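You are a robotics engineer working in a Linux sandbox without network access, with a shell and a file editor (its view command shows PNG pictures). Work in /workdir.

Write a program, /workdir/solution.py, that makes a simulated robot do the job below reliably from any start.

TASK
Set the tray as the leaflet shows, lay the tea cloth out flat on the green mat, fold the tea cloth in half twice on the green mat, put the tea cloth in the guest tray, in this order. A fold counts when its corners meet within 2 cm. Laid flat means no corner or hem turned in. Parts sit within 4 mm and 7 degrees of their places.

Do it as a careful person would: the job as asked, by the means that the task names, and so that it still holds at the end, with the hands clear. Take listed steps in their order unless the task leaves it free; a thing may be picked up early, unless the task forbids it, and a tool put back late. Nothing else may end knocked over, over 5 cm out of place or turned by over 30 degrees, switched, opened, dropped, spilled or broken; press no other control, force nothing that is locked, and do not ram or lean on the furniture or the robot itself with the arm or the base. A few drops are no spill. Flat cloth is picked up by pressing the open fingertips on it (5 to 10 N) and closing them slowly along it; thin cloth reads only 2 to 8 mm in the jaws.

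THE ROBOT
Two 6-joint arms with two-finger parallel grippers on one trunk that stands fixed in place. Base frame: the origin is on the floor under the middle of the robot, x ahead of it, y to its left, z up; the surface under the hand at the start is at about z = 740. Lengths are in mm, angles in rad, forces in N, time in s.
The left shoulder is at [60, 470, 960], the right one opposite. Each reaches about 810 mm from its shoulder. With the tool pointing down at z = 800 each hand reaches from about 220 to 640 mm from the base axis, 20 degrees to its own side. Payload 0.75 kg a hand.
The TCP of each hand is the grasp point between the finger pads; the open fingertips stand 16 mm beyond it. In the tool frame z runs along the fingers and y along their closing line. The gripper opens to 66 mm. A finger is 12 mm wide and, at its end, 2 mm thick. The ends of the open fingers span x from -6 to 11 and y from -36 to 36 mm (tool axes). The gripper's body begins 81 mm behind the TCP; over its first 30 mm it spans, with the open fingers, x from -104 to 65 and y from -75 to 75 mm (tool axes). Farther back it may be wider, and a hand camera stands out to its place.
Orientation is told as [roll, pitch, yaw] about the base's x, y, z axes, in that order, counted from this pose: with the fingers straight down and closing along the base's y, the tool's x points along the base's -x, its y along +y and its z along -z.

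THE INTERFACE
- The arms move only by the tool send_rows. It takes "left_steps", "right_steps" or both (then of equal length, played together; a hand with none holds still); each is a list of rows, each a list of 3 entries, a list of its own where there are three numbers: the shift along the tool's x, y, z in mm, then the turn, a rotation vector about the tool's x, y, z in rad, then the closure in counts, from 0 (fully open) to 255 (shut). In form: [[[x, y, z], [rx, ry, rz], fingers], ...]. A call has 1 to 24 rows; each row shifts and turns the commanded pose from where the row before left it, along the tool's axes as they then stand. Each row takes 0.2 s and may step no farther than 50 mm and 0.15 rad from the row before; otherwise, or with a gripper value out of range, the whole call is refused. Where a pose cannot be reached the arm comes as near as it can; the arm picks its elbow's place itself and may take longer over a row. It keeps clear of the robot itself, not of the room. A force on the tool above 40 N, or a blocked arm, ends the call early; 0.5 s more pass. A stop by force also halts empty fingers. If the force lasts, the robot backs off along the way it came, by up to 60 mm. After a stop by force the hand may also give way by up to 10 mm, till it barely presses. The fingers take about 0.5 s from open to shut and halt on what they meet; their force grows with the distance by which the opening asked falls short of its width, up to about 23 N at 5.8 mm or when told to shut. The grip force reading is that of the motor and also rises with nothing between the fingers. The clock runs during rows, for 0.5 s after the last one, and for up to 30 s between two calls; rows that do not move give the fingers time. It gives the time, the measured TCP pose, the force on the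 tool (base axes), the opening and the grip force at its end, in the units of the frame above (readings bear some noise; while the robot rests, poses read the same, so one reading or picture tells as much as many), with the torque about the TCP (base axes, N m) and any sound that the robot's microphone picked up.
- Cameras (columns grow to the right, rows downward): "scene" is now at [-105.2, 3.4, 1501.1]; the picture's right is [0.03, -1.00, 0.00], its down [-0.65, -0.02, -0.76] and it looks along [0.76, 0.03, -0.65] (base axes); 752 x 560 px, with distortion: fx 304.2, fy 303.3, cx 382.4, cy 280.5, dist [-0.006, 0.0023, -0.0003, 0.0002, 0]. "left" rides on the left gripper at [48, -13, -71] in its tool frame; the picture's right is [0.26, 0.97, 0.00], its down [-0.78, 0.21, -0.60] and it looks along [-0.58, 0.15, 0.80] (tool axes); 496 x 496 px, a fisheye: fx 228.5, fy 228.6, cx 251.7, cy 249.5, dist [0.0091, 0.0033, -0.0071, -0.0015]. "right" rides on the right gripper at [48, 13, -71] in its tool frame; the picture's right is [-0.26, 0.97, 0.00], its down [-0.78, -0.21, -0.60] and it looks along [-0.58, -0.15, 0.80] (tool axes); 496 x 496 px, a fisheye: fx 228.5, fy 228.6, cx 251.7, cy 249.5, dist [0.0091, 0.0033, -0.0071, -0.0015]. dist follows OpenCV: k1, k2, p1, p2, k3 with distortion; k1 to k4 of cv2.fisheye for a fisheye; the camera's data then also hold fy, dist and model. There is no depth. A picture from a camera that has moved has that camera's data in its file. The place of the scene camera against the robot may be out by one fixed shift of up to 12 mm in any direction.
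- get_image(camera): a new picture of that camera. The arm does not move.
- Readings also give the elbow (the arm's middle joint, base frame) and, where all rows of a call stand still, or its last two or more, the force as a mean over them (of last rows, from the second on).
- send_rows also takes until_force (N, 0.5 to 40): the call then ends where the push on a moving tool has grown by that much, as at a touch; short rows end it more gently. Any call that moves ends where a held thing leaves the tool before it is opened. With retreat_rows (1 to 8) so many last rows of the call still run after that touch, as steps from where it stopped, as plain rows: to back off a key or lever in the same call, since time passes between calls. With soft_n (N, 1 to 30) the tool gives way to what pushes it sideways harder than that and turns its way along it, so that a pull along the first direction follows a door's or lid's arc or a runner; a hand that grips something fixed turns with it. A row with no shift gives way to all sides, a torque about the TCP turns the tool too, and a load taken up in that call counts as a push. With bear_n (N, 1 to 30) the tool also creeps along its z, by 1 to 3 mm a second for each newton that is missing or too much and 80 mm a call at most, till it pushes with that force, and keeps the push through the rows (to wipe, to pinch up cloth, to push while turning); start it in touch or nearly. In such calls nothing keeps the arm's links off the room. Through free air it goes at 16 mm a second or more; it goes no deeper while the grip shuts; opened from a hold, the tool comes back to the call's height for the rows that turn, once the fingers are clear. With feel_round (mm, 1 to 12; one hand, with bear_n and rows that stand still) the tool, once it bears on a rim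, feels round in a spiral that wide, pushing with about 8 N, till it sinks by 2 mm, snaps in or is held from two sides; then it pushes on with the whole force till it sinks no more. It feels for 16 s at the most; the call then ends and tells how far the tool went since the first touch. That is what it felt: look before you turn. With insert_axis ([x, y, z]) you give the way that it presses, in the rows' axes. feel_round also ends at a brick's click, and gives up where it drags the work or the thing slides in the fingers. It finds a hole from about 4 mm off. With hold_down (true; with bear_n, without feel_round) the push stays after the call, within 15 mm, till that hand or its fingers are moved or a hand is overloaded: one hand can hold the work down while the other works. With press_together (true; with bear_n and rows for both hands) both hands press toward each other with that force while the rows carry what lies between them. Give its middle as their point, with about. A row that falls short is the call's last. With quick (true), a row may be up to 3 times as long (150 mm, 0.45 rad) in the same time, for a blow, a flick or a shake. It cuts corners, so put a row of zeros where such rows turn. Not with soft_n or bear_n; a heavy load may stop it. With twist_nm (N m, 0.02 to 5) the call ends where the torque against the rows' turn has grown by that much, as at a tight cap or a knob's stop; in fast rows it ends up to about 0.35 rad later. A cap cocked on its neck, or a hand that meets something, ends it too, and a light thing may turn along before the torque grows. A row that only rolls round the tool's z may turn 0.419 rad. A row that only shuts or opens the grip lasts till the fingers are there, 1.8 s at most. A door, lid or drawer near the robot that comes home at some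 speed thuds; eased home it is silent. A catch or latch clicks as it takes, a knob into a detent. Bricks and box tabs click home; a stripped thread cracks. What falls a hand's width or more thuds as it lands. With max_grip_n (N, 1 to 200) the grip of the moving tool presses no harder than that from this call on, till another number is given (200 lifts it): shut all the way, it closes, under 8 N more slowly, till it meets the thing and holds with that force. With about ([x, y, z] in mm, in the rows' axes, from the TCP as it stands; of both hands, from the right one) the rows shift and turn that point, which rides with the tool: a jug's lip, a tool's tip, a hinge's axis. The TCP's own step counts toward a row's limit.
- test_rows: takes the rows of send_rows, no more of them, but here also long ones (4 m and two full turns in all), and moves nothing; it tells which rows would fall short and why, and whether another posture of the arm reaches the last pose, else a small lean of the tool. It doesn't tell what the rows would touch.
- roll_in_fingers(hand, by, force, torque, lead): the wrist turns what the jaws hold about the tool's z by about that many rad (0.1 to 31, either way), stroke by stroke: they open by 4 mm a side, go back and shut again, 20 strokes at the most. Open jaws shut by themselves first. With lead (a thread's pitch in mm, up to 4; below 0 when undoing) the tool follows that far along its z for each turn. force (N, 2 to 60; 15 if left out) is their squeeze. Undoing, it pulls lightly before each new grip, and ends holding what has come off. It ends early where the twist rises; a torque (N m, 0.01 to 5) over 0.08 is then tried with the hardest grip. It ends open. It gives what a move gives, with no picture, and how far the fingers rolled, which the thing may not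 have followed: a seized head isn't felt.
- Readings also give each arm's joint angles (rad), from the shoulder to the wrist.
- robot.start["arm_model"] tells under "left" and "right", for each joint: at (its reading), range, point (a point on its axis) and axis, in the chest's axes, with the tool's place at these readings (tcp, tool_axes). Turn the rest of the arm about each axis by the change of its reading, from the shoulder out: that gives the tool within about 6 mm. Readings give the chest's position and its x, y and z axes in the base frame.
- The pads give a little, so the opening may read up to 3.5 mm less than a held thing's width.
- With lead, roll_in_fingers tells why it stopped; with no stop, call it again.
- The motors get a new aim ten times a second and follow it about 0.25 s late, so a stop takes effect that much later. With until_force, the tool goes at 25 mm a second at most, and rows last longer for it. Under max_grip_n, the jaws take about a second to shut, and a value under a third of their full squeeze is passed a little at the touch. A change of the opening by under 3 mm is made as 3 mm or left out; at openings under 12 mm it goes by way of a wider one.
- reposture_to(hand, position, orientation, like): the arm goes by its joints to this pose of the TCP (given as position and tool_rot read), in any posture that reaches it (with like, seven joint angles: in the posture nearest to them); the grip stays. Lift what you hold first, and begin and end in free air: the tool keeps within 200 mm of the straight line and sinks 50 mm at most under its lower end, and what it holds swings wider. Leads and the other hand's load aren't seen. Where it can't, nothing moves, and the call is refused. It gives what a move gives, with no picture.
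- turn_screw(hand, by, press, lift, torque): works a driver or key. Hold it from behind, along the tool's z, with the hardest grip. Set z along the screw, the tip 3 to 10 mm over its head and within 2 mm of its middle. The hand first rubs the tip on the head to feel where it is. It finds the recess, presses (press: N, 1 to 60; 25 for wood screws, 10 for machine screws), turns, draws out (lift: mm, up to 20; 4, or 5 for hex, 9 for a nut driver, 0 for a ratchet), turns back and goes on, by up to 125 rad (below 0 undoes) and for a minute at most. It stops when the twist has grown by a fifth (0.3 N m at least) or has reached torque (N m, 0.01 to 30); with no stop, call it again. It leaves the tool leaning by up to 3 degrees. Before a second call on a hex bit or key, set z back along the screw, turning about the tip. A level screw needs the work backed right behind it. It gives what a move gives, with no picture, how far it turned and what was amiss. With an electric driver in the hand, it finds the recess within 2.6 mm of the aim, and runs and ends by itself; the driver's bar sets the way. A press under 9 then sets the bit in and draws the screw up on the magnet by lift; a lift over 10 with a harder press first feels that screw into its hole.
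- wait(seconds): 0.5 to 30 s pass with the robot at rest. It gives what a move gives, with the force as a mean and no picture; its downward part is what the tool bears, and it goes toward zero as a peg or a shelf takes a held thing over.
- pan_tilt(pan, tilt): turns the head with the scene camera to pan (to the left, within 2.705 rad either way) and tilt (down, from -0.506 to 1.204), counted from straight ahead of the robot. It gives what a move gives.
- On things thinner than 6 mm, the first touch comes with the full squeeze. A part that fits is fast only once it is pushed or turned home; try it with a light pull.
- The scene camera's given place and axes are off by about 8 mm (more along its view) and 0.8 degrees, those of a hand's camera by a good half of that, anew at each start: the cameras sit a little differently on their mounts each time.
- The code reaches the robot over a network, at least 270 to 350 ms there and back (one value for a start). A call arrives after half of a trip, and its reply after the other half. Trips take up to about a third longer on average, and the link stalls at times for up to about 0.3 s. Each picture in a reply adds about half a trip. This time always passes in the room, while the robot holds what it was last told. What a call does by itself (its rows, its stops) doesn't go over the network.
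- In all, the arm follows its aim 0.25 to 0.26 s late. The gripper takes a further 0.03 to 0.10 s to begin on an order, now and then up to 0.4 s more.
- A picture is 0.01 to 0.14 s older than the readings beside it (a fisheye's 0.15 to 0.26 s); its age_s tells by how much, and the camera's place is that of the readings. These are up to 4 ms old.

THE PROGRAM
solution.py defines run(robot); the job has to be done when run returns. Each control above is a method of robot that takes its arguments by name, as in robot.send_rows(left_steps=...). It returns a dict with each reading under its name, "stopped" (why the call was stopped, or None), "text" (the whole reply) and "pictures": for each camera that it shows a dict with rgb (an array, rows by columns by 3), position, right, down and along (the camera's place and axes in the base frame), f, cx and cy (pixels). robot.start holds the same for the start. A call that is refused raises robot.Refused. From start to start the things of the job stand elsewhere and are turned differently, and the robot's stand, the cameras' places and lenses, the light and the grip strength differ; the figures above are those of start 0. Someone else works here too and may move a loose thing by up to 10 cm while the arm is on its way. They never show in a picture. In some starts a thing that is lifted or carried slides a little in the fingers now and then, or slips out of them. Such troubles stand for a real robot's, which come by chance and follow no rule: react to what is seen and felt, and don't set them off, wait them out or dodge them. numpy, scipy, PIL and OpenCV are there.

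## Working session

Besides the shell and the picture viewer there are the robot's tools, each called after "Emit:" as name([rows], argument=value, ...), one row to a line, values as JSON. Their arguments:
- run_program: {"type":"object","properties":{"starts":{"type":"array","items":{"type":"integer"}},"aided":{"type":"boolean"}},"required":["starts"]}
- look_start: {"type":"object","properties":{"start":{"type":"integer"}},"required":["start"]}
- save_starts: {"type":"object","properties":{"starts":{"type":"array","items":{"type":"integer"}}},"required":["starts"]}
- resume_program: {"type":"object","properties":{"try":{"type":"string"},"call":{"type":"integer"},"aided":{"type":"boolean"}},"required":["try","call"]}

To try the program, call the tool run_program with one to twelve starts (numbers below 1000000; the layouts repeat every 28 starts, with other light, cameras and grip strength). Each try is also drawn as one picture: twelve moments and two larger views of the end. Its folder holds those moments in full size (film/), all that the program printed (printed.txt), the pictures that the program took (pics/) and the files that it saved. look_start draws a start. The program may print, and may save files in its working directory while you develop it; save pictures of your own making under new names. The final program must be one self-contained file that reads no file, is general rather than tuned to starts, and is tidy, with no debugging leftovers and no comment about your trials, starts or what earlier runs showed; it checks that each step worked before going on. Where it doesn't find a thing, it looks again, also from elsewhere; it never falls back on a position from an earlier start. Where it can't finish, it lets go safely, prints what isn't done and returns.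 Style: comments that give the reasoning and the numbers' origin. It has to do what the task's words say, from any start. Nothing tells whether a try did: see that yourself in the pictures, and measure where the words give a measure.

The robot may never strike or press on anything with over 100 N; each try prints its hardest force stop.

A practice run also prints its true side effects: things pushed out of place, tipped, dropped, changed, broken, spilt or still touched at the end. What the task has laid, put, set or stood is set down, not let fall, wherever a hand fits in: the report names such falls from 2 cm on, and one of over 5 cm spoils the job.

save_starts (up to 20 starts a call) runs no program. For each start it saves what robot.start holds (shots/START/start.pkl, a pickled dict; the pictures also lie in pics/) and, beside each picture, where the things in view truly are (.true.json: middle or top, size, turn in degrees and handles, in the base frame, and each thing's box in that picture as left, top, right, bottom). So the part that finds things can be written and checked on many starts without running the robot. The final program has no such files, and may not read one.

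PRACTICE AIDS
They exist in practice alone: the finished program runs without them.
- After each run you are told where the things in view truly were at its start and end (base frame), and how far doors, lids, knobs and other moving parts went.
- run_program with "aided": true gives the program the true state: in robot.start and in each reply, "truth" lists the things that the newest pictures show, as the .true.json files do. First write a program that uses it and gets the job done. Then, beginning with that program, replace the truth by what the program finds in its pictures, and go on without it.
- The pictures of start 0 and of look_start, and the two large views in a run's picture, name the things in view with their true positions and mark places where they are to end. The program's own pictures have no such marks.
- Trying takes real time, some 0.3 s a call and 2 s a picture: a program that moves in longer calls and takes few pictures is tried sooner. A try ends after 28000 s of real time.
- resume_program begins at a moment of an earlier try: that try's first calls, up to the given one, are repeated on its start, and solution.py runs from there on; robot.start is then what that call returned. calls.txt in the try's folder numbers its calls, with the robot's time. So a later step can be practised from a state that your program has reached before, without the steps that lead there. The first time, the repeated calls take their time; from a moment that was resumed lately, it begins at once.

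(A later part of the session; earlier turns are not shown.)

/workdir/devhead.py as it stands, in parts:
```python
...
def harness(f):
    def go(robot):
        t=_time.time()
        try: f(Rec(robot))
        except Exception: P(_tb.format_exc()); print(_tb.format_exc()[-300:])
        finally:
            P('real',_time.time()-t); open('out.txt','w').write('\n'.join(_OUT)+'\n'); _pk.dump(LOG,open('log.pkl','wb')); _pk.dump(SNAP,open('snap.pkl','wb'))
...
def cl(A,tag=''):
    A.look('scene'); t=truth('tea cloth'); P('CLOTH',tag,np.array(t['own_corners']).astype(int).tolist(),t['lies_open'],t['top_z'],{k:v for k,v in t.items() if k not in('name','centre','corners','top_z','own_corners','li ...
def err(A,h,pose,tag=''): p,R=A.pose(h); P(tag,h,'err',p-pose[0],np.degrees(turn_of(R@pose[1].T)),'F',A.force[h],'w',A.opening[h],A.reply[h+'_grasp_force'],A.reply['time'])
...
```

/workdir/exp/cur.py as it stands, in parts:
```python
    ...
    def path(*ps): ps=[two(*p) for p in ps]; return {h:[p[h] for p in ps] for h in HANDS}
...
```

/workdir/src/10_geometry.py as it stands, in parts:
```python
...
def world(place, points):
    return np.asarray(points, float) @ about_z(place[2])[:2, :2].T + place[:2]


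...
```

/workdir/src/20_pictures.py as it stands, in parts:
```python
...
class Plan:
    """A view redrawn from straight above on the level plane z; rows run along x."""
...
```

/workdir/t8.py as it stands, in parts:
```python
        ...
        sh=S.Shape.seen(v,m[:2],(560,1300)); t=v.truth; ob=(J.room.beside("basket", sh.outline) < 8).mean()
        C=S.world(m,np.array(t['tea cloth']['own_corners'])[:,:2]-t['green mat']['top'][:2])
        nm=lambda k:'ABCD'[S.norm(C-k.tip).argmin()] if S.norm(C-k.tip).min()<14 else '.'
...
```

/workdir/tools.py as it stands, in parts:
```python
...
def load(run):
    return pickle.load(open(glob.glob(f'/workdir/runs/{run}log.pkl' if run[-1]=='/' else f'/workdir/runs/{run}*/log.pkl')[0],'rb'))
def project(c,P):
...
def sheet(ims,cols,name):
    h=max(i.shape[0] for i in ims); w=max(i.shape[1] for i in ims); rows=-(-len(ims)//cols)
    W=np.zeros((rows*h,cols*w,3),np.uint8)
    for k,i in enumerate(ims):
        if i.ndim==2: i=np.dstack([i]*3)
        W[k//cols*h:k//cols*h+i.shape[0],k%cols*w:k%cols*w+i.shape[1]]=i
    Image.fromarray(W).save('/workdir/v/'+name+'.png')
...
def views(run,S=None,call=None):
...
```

Emit:
run_program(starts=[1,2,8,9,16,17,21,26], aided=true)

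```text
start 1: the program ran to its end; ended at 591 s after 249 calls; force stops 0; side effects: none; picture: runs/035_start1/film.png
truly, at the start (base frame, mm): drip bowl middle [536.0, 140.0, 755.0], turned -33.0 degrees; tea mug middle [731.0, 277.0, 777.0], turned 37.0 degrees; tea infuser middle [547.0, 336.0, 764.0], turned -108.0 degrees; mug lid middle [690.0, 407.0, 754.0], turned 83.0 degrees; tea cloth middle [384.0, 235.0, 760.0], its own corners [[303.0, 311.0, 750.0], [321.0, 142.0, 749.0], [456.0, 152.0, 745.0], [458.0, 329.0, 745.0]], 32% lying open; green mat top [465.0, -70.0, 740.0], turned -90.0 degrees; tray top [413.0, -400.0, 746.0], turned -90.0 degrees; bamboo basket middle [386.0, 236.0, 755.0], turned -86.0 degrees
truly, at the end (base frame, mm): drip bowl middle [536.0, 140.0, 755.0], turned -33.0 degrees; tea mug middle [731.0, 277.0, 777.0], turned 37.0 degrees; tea infuser middle [547.0, 336.0, 764.0], turned -108.0 degrees; mug lid middle [690.0, 407.0, 754.0], turned 83.0 degrees; tea cloth middle [305.0, -74.0, 746.0], its own corners [[317.0, 5.0, 746.0], [306.0, -42.0, 741.0], [383.0, -18.0, 743.0], [402.0, -30.0, 741.0]], 33% lying open; green mat top [465.0, -70.0, 740.0], turned -90.0 degrees; tray top [413.0, -400.0, 746.0], turned -90.0 degrees; guest tray middle [460.0, -400.0, 748.0], turned 180.0 degrees
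trying again: the tea cloth could not be pinched in its basket
trying again: a corner of the tea cloth is not where it was
trying again: the left hand can't reach [628.  62. 742.]
trying again: the left hand can't reach [629.  62. 742.]
trying again: a move was stopped in row 5 (left hand): the held thing left the tool

start 2: the program ran to its end; ended at 737 s after 331 calls; force stops 0; side effects: none; picture: runs/035_start2/film.png
truly, at the start (base frame, mm): drip bowl middle [573.0, 312.0, 755.0], turned -35.0 degrees; tea mug middle [638.0, 443.0, 777.0], turned 71.0 degrees; tea infuser middle [712.0, 342.0, 764.0], turned 13.0 degrees; mug lid middle [548.0, 469.0, 754.0], turned -72.0 degrees; tea cloth middle [367.0, 293.0, 760.0], its own corners [[287.0, 369.0, 750.0], [302.0, 200.0, 749.0], [437.0, 209.0, 745.0], [442.0, 386.0, 745.0]], 32% lying open; green mat top [415.0, 80.0, 740.0], turned -90.0 degrees; tray top [363.0, -250.0, 746.0], turned -90.0 degrees; bamboo basket middle [368.0, 294.0, 755.0], turned -87.0 degrees; guest tray middle [410.0, -250.0, 748.0], turned -180.0 degrees
truly, at the end (base frame, mm): drip bowl middle [573.0, 312.0, 755.0], turned -35.0 degrees; tea mug middle [638.0, 443.0, 777.0], turned 71.0 degrees; tea infuser middle [712.0, 342.0, 764.0], turned 13.0 degrees; mug lid middle [548.0, 469.0, 754.0], turned -72.0 degrees; tea cloth middle [369.0, 192.0, 765.0], its own corners [[333.0, 355.0, 745.0], [327.0, 192.0, 770.0], [385.0, 14.0, 741.0], [452.0, 280.0, 759.0]], 36% lying open; green mat top [415.0, 80.0, 740.0], turned -90.0 degrees; tray top [363.0, -250.0, 746.0], turned -90.0 degrees; bamboo basket middle [369.0, 291.0, 755.0], turned -86.0 degrees; guest tray leaflet middle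 [696.0, 19.0, 873.0], turned -83.0 degrees; guest tray middle [410.0, -250.0, 748.0], turned -180.0 degrees
trying again: the tea cloth could not be pinched in its basket
trying again: a corner of the tea cloth is not where it was
trying again: a corner of the tea cloth is not where it was
trying again: a corner of the tea cloth is not where it was
trying again: a corner of the tea cloth is not where it was
trying again: a corner of the tea cloth is not where it was
trying again: a corner of the tea cloth is not where it was
trying again: a corner of the tea cloth is not where it was
trying again: a corner of the tea cloth is not where it was
trying again: a corner of the tea cloth is not where it was
trying again: a corner of the tea cloth is not where it was
trying again: a corner of the tea cloth is not where it was
trying again: a corner of the tea cloth is not where it was
trying again: a corner of the tea cloth is not where it was
trying again: a corner of the tea cloth is not where it was
trying again: a corner of the tea cloth is not where it was
trying again: a corner of the tea cloth is not where it was
trying again: a corner of the tea cloth is not where it was
trying again: a corner of the tea cloth is not where it was
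trying again: a corner of the tea cloth is not where it was
trying again: a corner of the tea cloth is not where it was
trying again: a corner of the tea cloth is not where it was
trying again: a corner of the tea cloth is not where it was
trying again: a corner of the tea cloth is not where it was
trying again: a corner of the tea cloth is not where it was
trying again: a corner of the tea cloth is not where it was
trying again: a corner of the tea cloth is not where it was
trying again: a corner of the tea cloth is not where it was
trying again: a corner of the tea cloth is not where it was
trying again: a corner of the tea cloth is not where it was
trying again: a corner of the tea cloth is not where it was
trying again: a corner of the tea cloth is not where it was
trying again: a corner of the tea cloth is not where it was
trying again: a corner of the tea cloth is not where it was
trying again: a corner of the tea cloth is not where it was
olution.py", line 1605, in run
    J=job(A,x); s=J.spread(); J.first_fold(s); s=J.survey(); J.second_fold(s); J.survey()
                  ~~~~~~~~^^
  File "solution.py", line 1229, in spread
    raise Trouble("the tea cloth would not lie flat")
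<run_path>.Trouble: the tea cloth would not lie flat

start 8: the program ran to its end; ended at 804 s after 315 calls; force stops 0; side effects: none; picture: runs/035_start8/film.png
truly, at the start (base frame, mm): drip bowl middle [688.0, 400.0, 755.0], turned 149.0 degrees; tea mug middle [639.0, 197.0, 777.0], turned -136.0 degrees; tea infuser middle [722.0, 298.0, 764.0], turned -75.0 degrees; mug lid middle [509.0, 395.0, 754.0], turned -118.0 degrees; tea cloth middle [381.0, 159.0, 760.0], its own corners [[287.0, 217.0, 750.0], [337.0, 55.0, 749.0], [467.0, 91.0, 745.0], [435.0, 265.0, 745.0]], 32% lying open; green mat top [465.0, -70.0, 740.0], turned -90.0 degrees; tray top [413.0, -400.0, 746.0], turned -90.0 degrees; bamboo basket middle [382.0, 160.0, 755.0], turned -75.0 degrees; guest tray middle [460.0, -400.0, 748.0], turned 180.0 degrees
truly, at the end (base frame, mm): drip bowl middle [688.0, 400.0, 755.0], turned 149.0 degrees; tea mug middle [639.0, 197.0, 777.0], turned -136.0 degrees; tea infuser middle [722.0, 298.0, 764.0], turned -75.0 degrees; mug lid middle [509.0, 395.0, 754.0], turned -118.0 degrees; tea cloth middle [449.0, -73.0, 744.0], its own corners [[606.0, 1.0, 752.0], [604.0, -36.0, 747.0], [377.0, -224.0, 742.0], [397.0, -206.0, 756.0]], 53% lying open; green mat top [465.0, -70.0, 740.0], turned -90.0 degrees; tray top [413.0, -400.0, 746.0], turned -90.0 degrees; guest tray middle [460.0, -400.0, 748.0], turned -180.0 degrees
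trying again: the tea cloth could not be pinched in its basket
trying again: a corner of the tea cloth is not where it was
trying again: the left hand can't reach [386. -41. 741.]
trying again: the right hand can't reach [ 594. -222.  738.]
trying again: the left hand can't reach [627.  20. 736.]
ution.py", line 1590, in f
    self.last=name; return getattr(Cloth,name)(self,*a,**k)
                           ~~~~~~~~~~~~~~~~~~~^^^^^^^^^^^^^
  File "solution.py", line 1530, in second_fold
    raise Trouble("the second fold is out of reach")
<run_path>.Trouble: the second fold is out of reach

start 9: the program ran to its end; ended at 380 s after 127 calls; force stops 0; side effects: gt cloth is still touched; picture: runs/035_start9/film.png
truly, at the start (base frame, mm): drip bowl middle [526.0, 368.0, 755.0], turned 5.0 degrees; tea mug middle [691.0, 249.0, 777.0], turned 165.0 degrees; tea infuser middle [639.0, 360.0, 764.0], turned 148.0 degrees; mug lid middle [521.0, 493.0, 754.0], turned 139.0 degrees; tea cloth middle [376.0, 328.0, 760.0], its own corners [[295.0, 403.0, 750.0], [313.0, 234.0, 749.0], [448.0, 244.0, 745.0], [450.0, 422.0, 745.0]], 33% lying open; green mat top [465.0, 30.0, 740.0], turned -90.0 degrees; tray top [413.0, -300.0, 746.0], turned -90.0 degrees; bamboo basket middle [378.0, 328.0, 755.0], turned -86.0 degrees
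truly, at the end (base frame, mm): drip bowl middle [526.0, 368.0, 755.0], turned 5.0 degrees; tea mug middle [691.0, 249.0, 777.0], turned 165.0 degrees; tea infuser middle [639.0, 360.0, 764.0], turned 148.0 degrees; mug lid middle [521.0, 493.0, 754.0], turned 139.0 degrees; tea cloth middle [459.0, 14.0, 746.0], its own corners [[306.0, 154.0, 753.0], [340.0, -128.0, 741.0], [587.0, -129.0, 741.0], [590.0, 169.0, 744.0]], 83% lying open; green mat top [465.0, 30.0, 740.0], turned -90.0 degrees; tray top [413.0, -300.0, 746.0], turned -90.0 degrees; bamboo basket middle [377.0, 326.0, 755.0], turned -86.0 degrees; guest tray middle [460.0, -300.0, 748.0], turned -180.0 degrees
trying again: the right hand can't reach [450.   8. 741.]
trying again: the right hand can't reach [449.   8. 741.]
trying again: a corner of the tea cloth is not where it was
trying again: the hands would touch each other
  self.back_off(hands)
    ~~~~~~~~~~~~~^^^^^^^
  File "solution.py", line 1175, in back_off
    self.arms.move(paths, 14)
    ~~~~~~~~~~~~~~^^^^^^^^^^^
  File "solution.py", line 625, in move
    raise Trouble("the hands would touch each other")
<run_path>.Trouble: the hands would touch each other

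start 16: the program ran to its end; ended at 1351 s after 481 calls; force stops 0; side effects: none; picture: runs/035_start16/film.png
truly, at the start (base frame, mm): drip bowl middle [581.0, 385.0, 755.0], turned -160.0 degrees; tea mug middle [623.0, 260.0, 777.0], turned -115.0 degrees; tea infuser middle [754.0, 381.0, 764.0], turned 43.0 degrees; mug lid middle [689.0, 485.0, 754.0], turned 38.0 degrees; tea cloth middle [388.0, 286.0, 760.0], its own corners [[310.0, 364.0, 750.0], [322.0, 195.0, 749.0], [457.0, 200.0, 745.0], [465.0, 377.0, 745.0]], 32% lying open; green mat top [465.0, 30.0, 740.0], turned -90.0 degrees; tray top [413.0, -300.0, 746.0], turned -90.0 degrees; bamboo basket middle [390.0, 286.0, 755.0], turned -88.0 degrees; guest tray middle [460.0, -300.0, 748.0], turned 180.0 degrees
truly, at the end (base frame, mm): drip bowl middle [581.0, 385.0, 755.0], turned -160.0 degrees; tea mug middle [623.0, 260.0, 777.0], turned -115.0 degrees; tea infuser middle [754.0, 381.0, 764.0], turned 43.0 degrees; mug lid middle [689.0, 485.0, 754.0], turned 38.0 degrees; tea cloth middle [448.0, 8.0, 742.0], its own corners [[596.0, -140.0, 748.0], [584.0, 140.0, 741.0], [302.0, 148.0, 741.0], [308.0, -140.0, 755.0]], 97% lying open; green mat top [465.0, 30.0, 740.0], turned -90.0 degrees; tray top [413.0, -300.0, 746.0], turned -90.0 degrees; guest tray middle [460.0, -300.0, 748.0], turned 180.0 degrees; bamboo basket middle [391.0, 285.0, 755.0], turned -89.0 degrees; guest tray leaflet middle [831.0, 4.0, 873.0], turned -92.0 degrees
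trying again: the tea cloth could not be pinched in its basket
trying again: a corner of the tea cloth is not where it was
trying again: the right hand can't reach [522.  43. 741.]
trying again: the right hand can't reach [522.  43. 741.]
trying again: the right hand can't reach [ 582. -118.  740.]
trying again: the left hand can't reach [584.  92. 740.]
olution.py", line 1605, in run
    J=job(A,x); s=J.spread(); J.first_fold(s); s=J.survey(); J.second_fold(s); J.survey()
                  ~~~~~~~~^^
  File "solution.py", line 1229, in spread
    raise Trouble("the tea cloth would not lie flat")
<run_path>.Trouble: the tea cloth would not lie flat

start 17: the program ran to its end; ended at 150 s after 68 calls; force stops 0; side effects: gt cloth is still touched; picture: runs/035_start17/film.png
truly, at the start (base frame, mm): drip bowl middle [535.0, 477.0, 755.0], turned 147.0 degrees; tea mug middle [664.0, 272.0, 777.0], turned 97.0 degrees; tea infuser middle [578.0, 272.0, 764.0], turned 132.0 degrees; mug lid middle [695.0, 392.0, 754.0], turned -105.0 degrees; tea cloth middle [386.0, 272.0, 760.0], its own corners [[329.0, 367.0, 750.0], [299.0, 200.0, 749.0], [431.0, 172.0, 745.0], [483.0, 342.0, 745.0]], 32% lying open; green mat top [465.0, -20.0, 740.0], turned -90.0 degrees; tray top [413.0, -350.0, 746.0], turned -90.0 degrees; bamboo basket middle [387.0, 272.0, 755.0], turned -102.0 degrees; guest tray middle [460.0, -350.0, 748.0], turned 180.0 degrees
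truly, at the end (base frame, mm): drip bowl middle [535.0, 477.0, 755.0], turned 147.0 degrees; tea mug middle [664.0, 272.0, 777.0], turned 97.0 degrees; tea infuser middle [578.0, 272.0, 764.0], turned 132.0 degrees; mug lid middle [695.0, 392.0, 754.0], turned -105.0 degrees; tea cloth middle [447.0, -38.0, 743.0], its own corners [[304.0, 113.0, 756.0], [330.0, -169.0, 744.0], [576.0, -193.0, 741.0], [593.0, 106.0, 741.0]], 90% lying open; green mat top [465.0, -20.0, 740.0], turned -90.0 degrees; tray top [413.0, -350.0, 746.0], turned -90.0 degrees; bamboo basket middle [386.0, 272.0, 755.0], turned -102.0 degrees; guest tray middle [460.0, -350.0, 748.0], turned 180.0 degrees
trying again: the hands would touch each other
  self.back_off(hands)
    ~~~~~~~~~~~~~^^^^^^^
  File "solution.py", line 1175, in back_off
    self.arms.move(paths, 14)
    ~~~~~~~~~~~~~~^^^^^^^^^^^
  File "solution.py", line 625, in move
    raise Trouble("the hands would touch each other")
<run_path>.Trouble: the hands would touch each other

start 21: the program ran to its end; ended at 152 s after 69 calls; force stops 0; side effects: gt cloth is still touched; picture: runs/035_start21/film.png
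truly, at the start (base frame, mm): drip bowl middle [590.0, 265.0, 755.0], turned -100.0 degrees; tea mug middle [434.0, 447.0, 777.0], turned 85.0 degrees; tea infuser middle [701.0, 355.0, 764.0], turned -9.0 degrees; mug lid middle [588.0, 360.0, 754.0], turned -70.0 degrees; tea cloth middle [378.0, 235.0, 760.0], its own corners [[308.0, 321.0, 750.0], [303.0, 151.0, 749.0], [438.0, 143.0, 745.0], [464.0, 318.0, 745.0]], 32% lying open; green mat top [465.0, -70.0, 740.0], turned -90.0 degrees; tray top [413.0, -400.0, 746.0], turned -90.0 degrees; bamboo basket middle [380.0, 235.0, 755.0], turned -94.0 degrees
truly, at the end (base frame, mm): drip bowl middle [590.0, 265.0, 755.0], turned -100.0 degrees; tea mug middle [434.0, 447.0, 777.0], turned 85.0 degrees; tea infuser middle [701.0, 355.0, 764.0], turned -9.0 degrees; mug lid middle [588.0, 360.0, 754.0], turned -70.0 degrees; tea cloth middle [448.0, -59.0, 742.0], its own corners [[290.0, 71.0, 750.0], [306.0, -196.0, 755.0], [593.0, -200.0, 741.0], [584.0, 100.0, 744.0]], 96% lying open; tray top [413.0, -400.0, 746.0], turned -90.0 degrees; bamboo basket middle [378.0, 231.0, 755.0], turned -93.0 degrees; guest tray middle [460.0, -400.0, 748.0], turned 180.0 degrees; guest tray leaflet middle [776.0, 10.0, 873.0], turned -83.0 degrees
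trying again: the hands would touch each other
  self.back_off(hands)
    ~~~~~~~~~~~~~^^^^^^^
  File "solution.py", line 1175, in back_off
    self.arms.move(paths, 14)
    ~~~~~~~~~~~~~~^^^^^^^^^^^
  File "solution.py", line 625, in move
    raise Trouble("the hands would touch each other")
<run_path>.Trouble: the hands would touch each other

start 26: the program ran to its end; ended at 474 s after 209 calls; force stops 0; side effects: none; picture: runs/035_start26/film.png
truly, at the start (base frame, mm): drip bowl middle [605.0, 430.0, 755.0], turned 135.0 degrees; tea mug middle [540.0, 234.0, 777.0], turned -115.0 degrees; tea infuser middle [593.0, 332.0, 764.0], turned 91.0 degrees; mug lid middle [712.0, 299.0, 754.0], turned 69.0 degrees; tea cloth middle [365.0, 235.0, 760.0], its own corners [[289.0, 315.0, 750.0], [296.0, 145.0, 749.0], [431.0, 147.0, 745.0], [445.0, 324.0, 745.0]], 32% lying open; green mat top [465.0, -70.0, 740.0], turned -90.0 degrees; tray top [413.0, -400.0, 746.0], turned -90.0 degrees; bamboo basket middle [367.0, 235.0, 755.0], turned -90.0 degrees; guest tray middle [460.0, -400.0, 748.0], turned 180.0 degrees
truly, at the end (base frame, mm): drip bowl middle [605.0, 430.0, 755.0], turned 135.0 degrees; tea mug middle [540.0, 234.0, 777.0], turned -115.0 degrees; tea infuser middle [593.0, 332.0, 764.0], turned 91.0 degrees; mug lid middle [712.0, 299.0, 754.0], turned 69.0 degrees; tea cloth middle [319.0, -93.0, 748.0], its own corners [[309.0, 2.0, 741.0], [290.0, -12.0, 746.0], [420.0, -56.0, 741.0], [424.0, -19.0, 741.0]], 35% lying open; green mat top [465.0, -70.0, 740.0], turned -90.0 degrees; tray top [413.0, -400.0, 746.0], turned -90.0 degrees; guest tray middle [460.0, -400.0, 748.0], turned 180.0 degrees
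trying again: a corner of the tea cloth is not where it was
trying again: a corner of the tea cloth is not where it was
trying again: a corner of the tea cloth is not where it was
trying again: a corner of the tea cloth is not where it was
trying again: a corner of the tea cloth is not where it was
trying again: the right hand can't reach [ 602. -152.  740.]
```

```bash
cd /workdir && echo 'print=P' >> devhead.py && sed -i 's/; print(_tb.format_exc()\[-300:\])//' devhead.py && cat > brief.py <<'E'
import sys,glob,re
for d in sorted(glob.glob(f'runs/{sys.argv[1]}*')):
    print('==',d[5:]); o=[]
    for l in open(d+'/out.txt'):
        m=re.match(r'\[(\d+)\] SURVEY \S+ t (\d+) area (\S+) (lack \S+|box \d+ \d+) (\S+) (\S+) \[\[.*\]\] (\[.*\])',l)
        if m: o.append('[%s %s %s%s]'%(m[1],m[5],m[4] if float(m[5])<.6 and 'fold' in l or 'lack' in l else '',' '+m[7].replace(' ','') if 'fold' in l or 'tray' in l else ''))
        elif '> recover' in l: o.append('!'+l.split('recover')[1].strip()[-22:])
        elif '] >' in l: o.append(l.split()[2][:4])
        elif 'Trouble:' in l or 'Error' in l: o.append(l.strip()[-60:])
    print(' '.join(o)[:int(sys.argv[2]) if len(sys.argv)>2 else 2000])
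E
python3 brief.py 035 1500
```

```text
== 035_start1
[30 0.32 ] out_ ! pinched in its basket [45 0.32 ] out_ [63 0.46 ] draw !th is not where it was [71 0.46 ] draw [87 0.51 ] hang [107 0.90 lack 4.3] stro !reach [628.  62. 742.] [113 0.90 lack 4.3] stro !reach [629.  62. 742.] [119 0.90 ] hang !ld thing left the tool [137 0.90 ] hang [161 0.95 ] hang [182 0.93 ] hang [207 0.90 lack 3.9] stro [215 0.98 lack 0.8] firs [234 0.52 box 159 303 [298,294,13,6,304,288]] seco [249 0.33 box 214 168 [48,22,92,81,70,97]]
== 035_start16
[30 0.32 ] out_ ! pinched in its basket [45 0.33 ] out_ [63 0.38 ] draw !th is not where it was [70 0.38 ] draw [87 0.49 ] hang !reach [522.  43. 741.] [98 0.49 ] hang !reach [522.  43. 741.] [109 0.49 ] hang [131 0.43 ] hang [153 0.83 ] hang [193 0.81 lack 7.6] stro [202 0.86 lack 6.2] stro !ch [ 582. -118.  740.] [207 0.86 lack 6.2] stro [214 0.92 lack 3.4] stro [222 0.89 lack 4.7] stro [229 0.89 lack 4.7] hang [252 0.85 lack 6.0] stro [261 0.90 lack 4.1] stro [268 0.90 lack 4.2] stro [274 0.93 lack 3.4] stro [281 0.97 lack 1.9] stro [289 0.97 lack 1.7] hang [310 0.90 lack 3.9] stro !reach [584.  92. 740.] [315 0.90 lack 3.9] stro [322 0.97 lack 1.6] stro [329 0.97 lack 1.6] stro [335 0.96 ] hang [381 0.72 ] hang [402 0.86 lack 5.7] stro [409 0.86 lack 6.0] stro [415 0.91 lack 3.7] stro [423 0.88 lack 5.1] stro [431 0.92 lack 3.2] stro [439 0.91 lack 4.0] hang [460 0.90 lack 3.8] stro [469 0.89 lack 4.6] stro [476 0.96 lack 2.2] stro <run_path>.Trouble: the tea cloth would not lie flat
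== 035_start17
[30 0.32 ] out_ [47 0.55 ] hang !would touch each other <run_path>.Trouble: the hands would touch each other <run_path>.Trouble: the hands would touch each other
== 035_start2
[30 0.32 ] out_ ! pinched in its basket [45 0.33 ] out_ [65 0.36 ] draw !th is not where it was [73 0.36 ] draw !th is not where it was [81 0.36 ] draw !th is not where it was [88 0.36 ] draw !th is not where it was [96 0.36 ] draw !th is not where it was [104 0.36 ] draw !th is not where it was [112 0.36 ] draw !th is not where it was [120 0.36 ] draw !th is not where it was [128 0.36 ] draw !th is not where it was [136 0.36 ] draw !th is not where it was [144 0.36 ] draw !th is not where it was [152 0.36 ] draw !th is not where it was [160 0.36 ] draw !th is not where it was [168 0.36 ] draw !th is not where it was [176 0.36 ] draw !th is not where it was [184 0.36 ] draw !th is not where it was [192 0.36 ] draw !th is not where it was [199 0.36 ] draw !th is not where it was [207 0.36 ] draw !th is not where it was [215 0.36 ] draw !th is not where it was [223 0.36 ] draw !th is not where it was [231 0.36 ] draw !th is not where it was [238 0.36 ] draw !th is not where it was [245 0.36 ] draw !th is not where it was [253 0.36 ] draw !th is not where it was [261 0.36 ] draw !th is not where it was [269 0.36 ] draw !th is not where it was [277 0.36 ] draw !th is not where it was [285 0.36 ] draw !th is not where it was [293 0.36 ] draw !th is not where it was [301 0.36 ] draw !th is not where it was [309 0.36 ] draw !th is not where it was [317 0.36 ] draw !th is not where it was [325 0.36 ] draw !th is not where it was <run_path>.Trouble: the tea cloth would not lie flat
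== 035_start21
[30 0.32 ] out_ [48 0.58 ] hang !would touch each other <run_path>.Trouble: the hands would touch each other <run_path>.Trouble: the hands would touch each other
== 035_start26
[30 0.32 ] out_ [47 0.48 ] hang !th is not where it was [55 0.48 ] hang !th is not where it was [63 0.48 ] hang !th is not where it was [71 0.48 ] hang !th is not where it was [79 0.48 ] hang !th is not where it was [87 0.48 ] hang !ch [ 602. -152.  740.] [113 0.79 ] hang [133 0.96 ] hang [157 0.95 lack 2.3] stro [165 0.98 lack 1.1] stro [173 1.00 lack 0.7] firs [192 0.56 box 170 304 [295,293,33,36,295,297]] seco [209 0.35 box 223 173 [24,37,117,137,125,134]]
== 035_start8
[30 0.32 ] out_ ! pinched in its basket [45 0.32 ] out_ [66 0.42 ] draw !th is not where it was [73 0.42 ] draw [87 0.55 ] hang [130 0.55 ] hang !reach [386. -41. 741.] [140 0.55 ] hang [165 0.38 ] hang !ch [ 594. -222.  738.] [194 0.57 ] hang [220 0.58 ] hang [240 0.92 lack 3.5] stro [251 0.96 lack 1.8] stro !reach [627.  20. 736.] [262 0.95 ] hang [287 0.94 lack 2.6] stro [294 0.97 lack 1.0] firs [315 0.53 box 322 153 [37,27,294,295,321,268]] seco <run_path>.Trouble: the second fold is out of reach
== 035_start9
[30 0.33 ] out_ [49 0.60 ] hang !reach [450.   8. 741.] [58 0.60 ] hang !reach [449.   8. 741.] [67 0.60 ] hang !th is not where it was [105 0.60 ] hang !would touch each other <run_path>.Trouble: the hands would touch each other <run_path>.Trouble: the hands would touch each other
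```

```bash
cd /workdir && cat > surv.py <<'E'
"surv.py [scale=..] [cols=..] run[:first[-last]] ...: plan views of the surveys"
import sys,glob,os; from tools import *
kw={k:eval(v) for k,v in (x.split('=',1) for x in sys.argv[1:] if '=' in x)}; sc=kw.get('scale',2.0); ims=[]
for a in [x for x in sys.argv[1:] if '=' not in x]:
  run,_,rg=a.partition(':'); lo,_,hi=rg.partition('-'); lo=int(lo or 0); hi=int(hi or 9999)
  for d in sorted(glob.glob(f'runs/{run}') or glob.glob(f'runs/{run}*')):
    n=os.path.basename(d); V,c,S=views(n+'/'); L=load(n+'/'); m=c.value['mat']; off=0
    l0=open(d+'/out.txt').readline()
    if 'RESUME' in l0: off=int(l0[1:l0.index(']')])
    for i,v in V.items():
        tag=L[i][1].get('survey')
        if not tag or not lo<=i+off<=hi or ('tags' in kw and tag not in kw['tags']): continue
        W=(440,520); ctr=m[:2]+[0,-190 if tag.startswith('into') else 30]
        p=S.Plan(v,ctr,W,742,sc); im=up(p.image,.7); px=lambda q:(int(im.shape[1]-1-(q[1]-p.origin[1])/sc),int(im.shape[0]-1-(q[0]-p.origin[0])/sc))
        t=v.truth
        if 'tea cloth' in t and 'green mat' in t:
            for q,col in zip(S.world(m,np.array(t['tea cloth']['own_corners'])[:,:2]-t['green mat']['top'][:2]),[(255,0,0),(255,255,0),(0,255,255),(255,0,255)]): cv2.circle(im,px(q),3,col,1)
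        cv2.putText(im,'%s %d %s %s'%(n[9:],i+off,tag,t.get('tea cloth',{}).get('lies_open')),(5,15),0,.5,(0,0,0),1); ims.append(im)
sheet(ims,kw.get('cols',6),'a')
E
python3 surv.py 035_start1:107 035_start26:133 035_start8:287 035_start16:193-335
```

```text
(no output)
```

View /workdir/v/a.png

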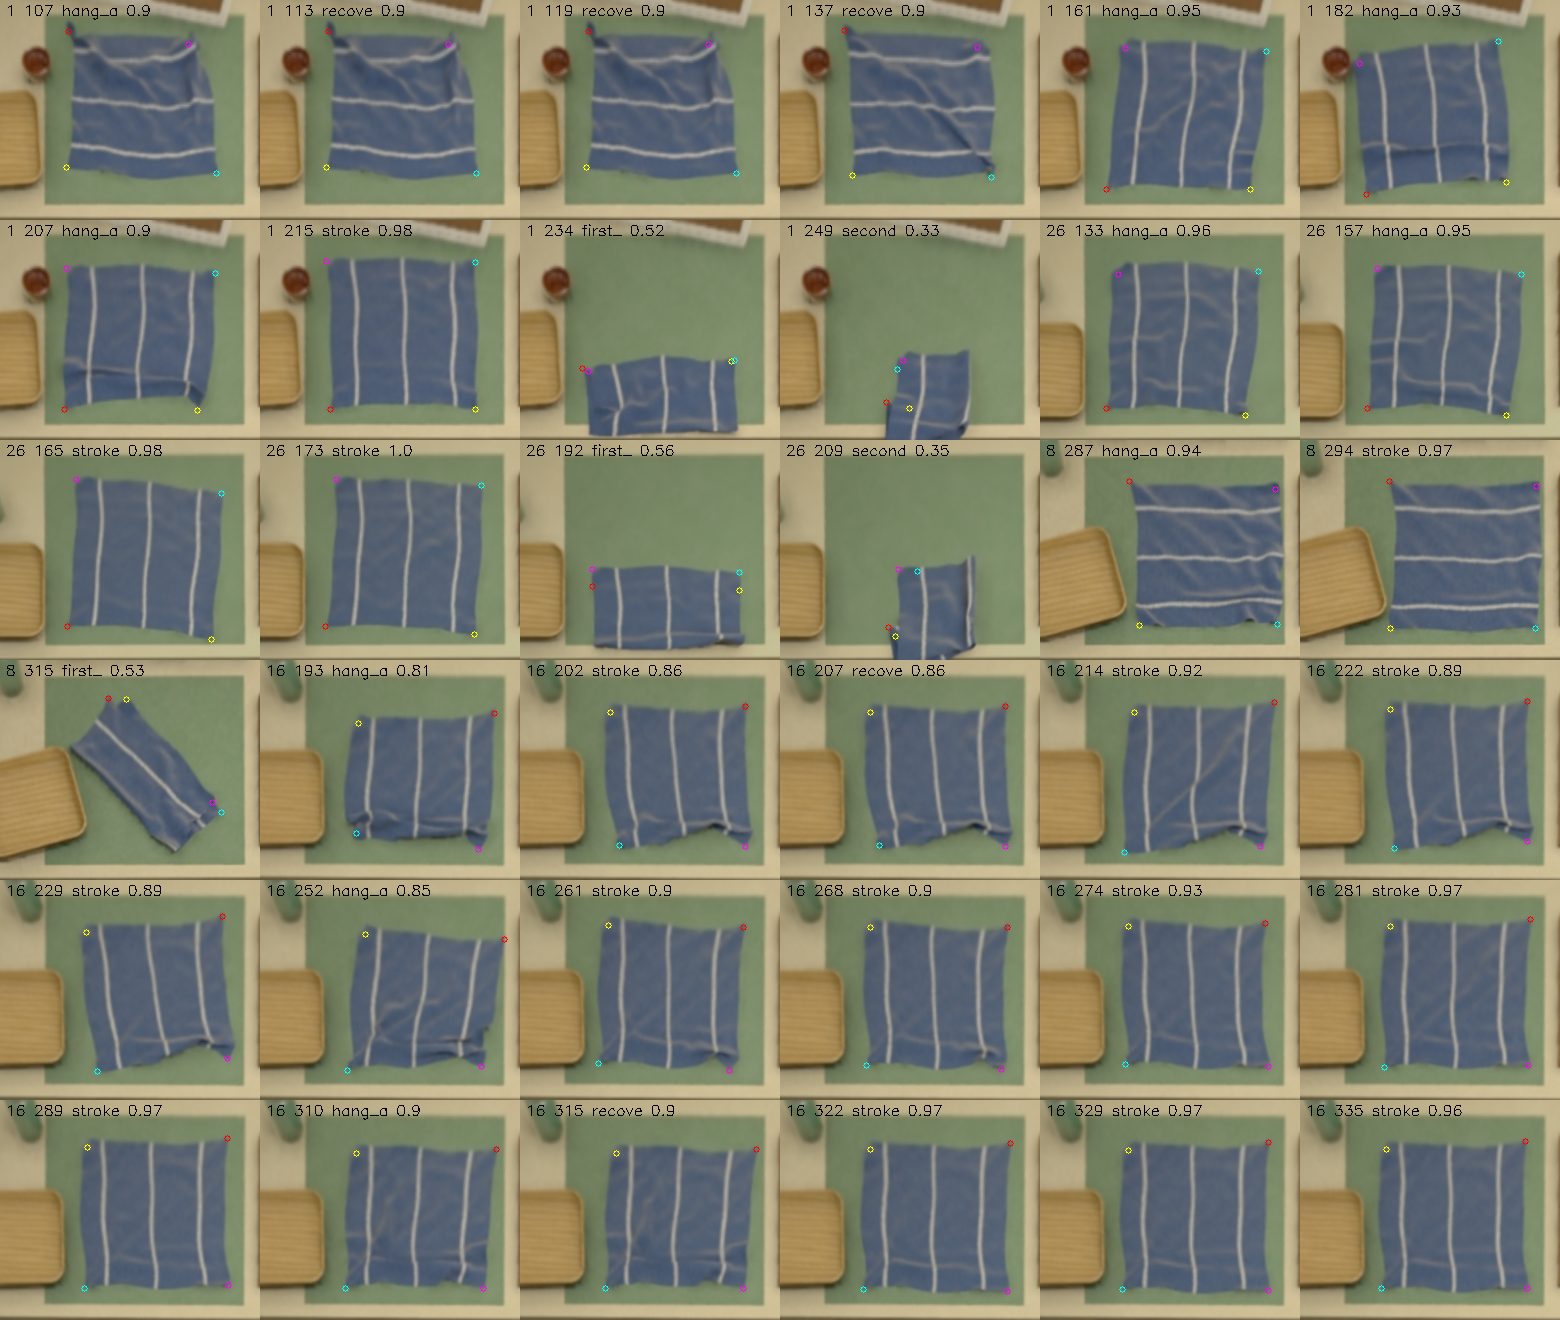

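```bash
cd /workdir && ls && wc -l src/*.py
```

```text
brief.py
carve.py
chain.py
colstat.py
dev.py
devhead.py
edges.py
errmodel.py
exp
fingerfit.py
fric.py
fric2.py
kin.py
lib0.py
lsall.py
mk.py
pics
posefit.py
runs
shots
show.py
solution.py
src
start0
surv.py
t1.py
t2.py
t3.py
t4.py
t5.py
t6.py
t7.py
t8.py
t9.py
t_acc.py
t_cal.py
tools.py
v
  146 src/10_geometry.py
  162 src/20_pictures.py
  180 src/30_calibration.py
  276 src/40_arms.py
   91 src/50_room.py
  123 src/70_seeing_cloth.py
  218 src/80_cloth.py
  231 src/82_spreading.py
  104 src/84_folding.py
 1531 total
```

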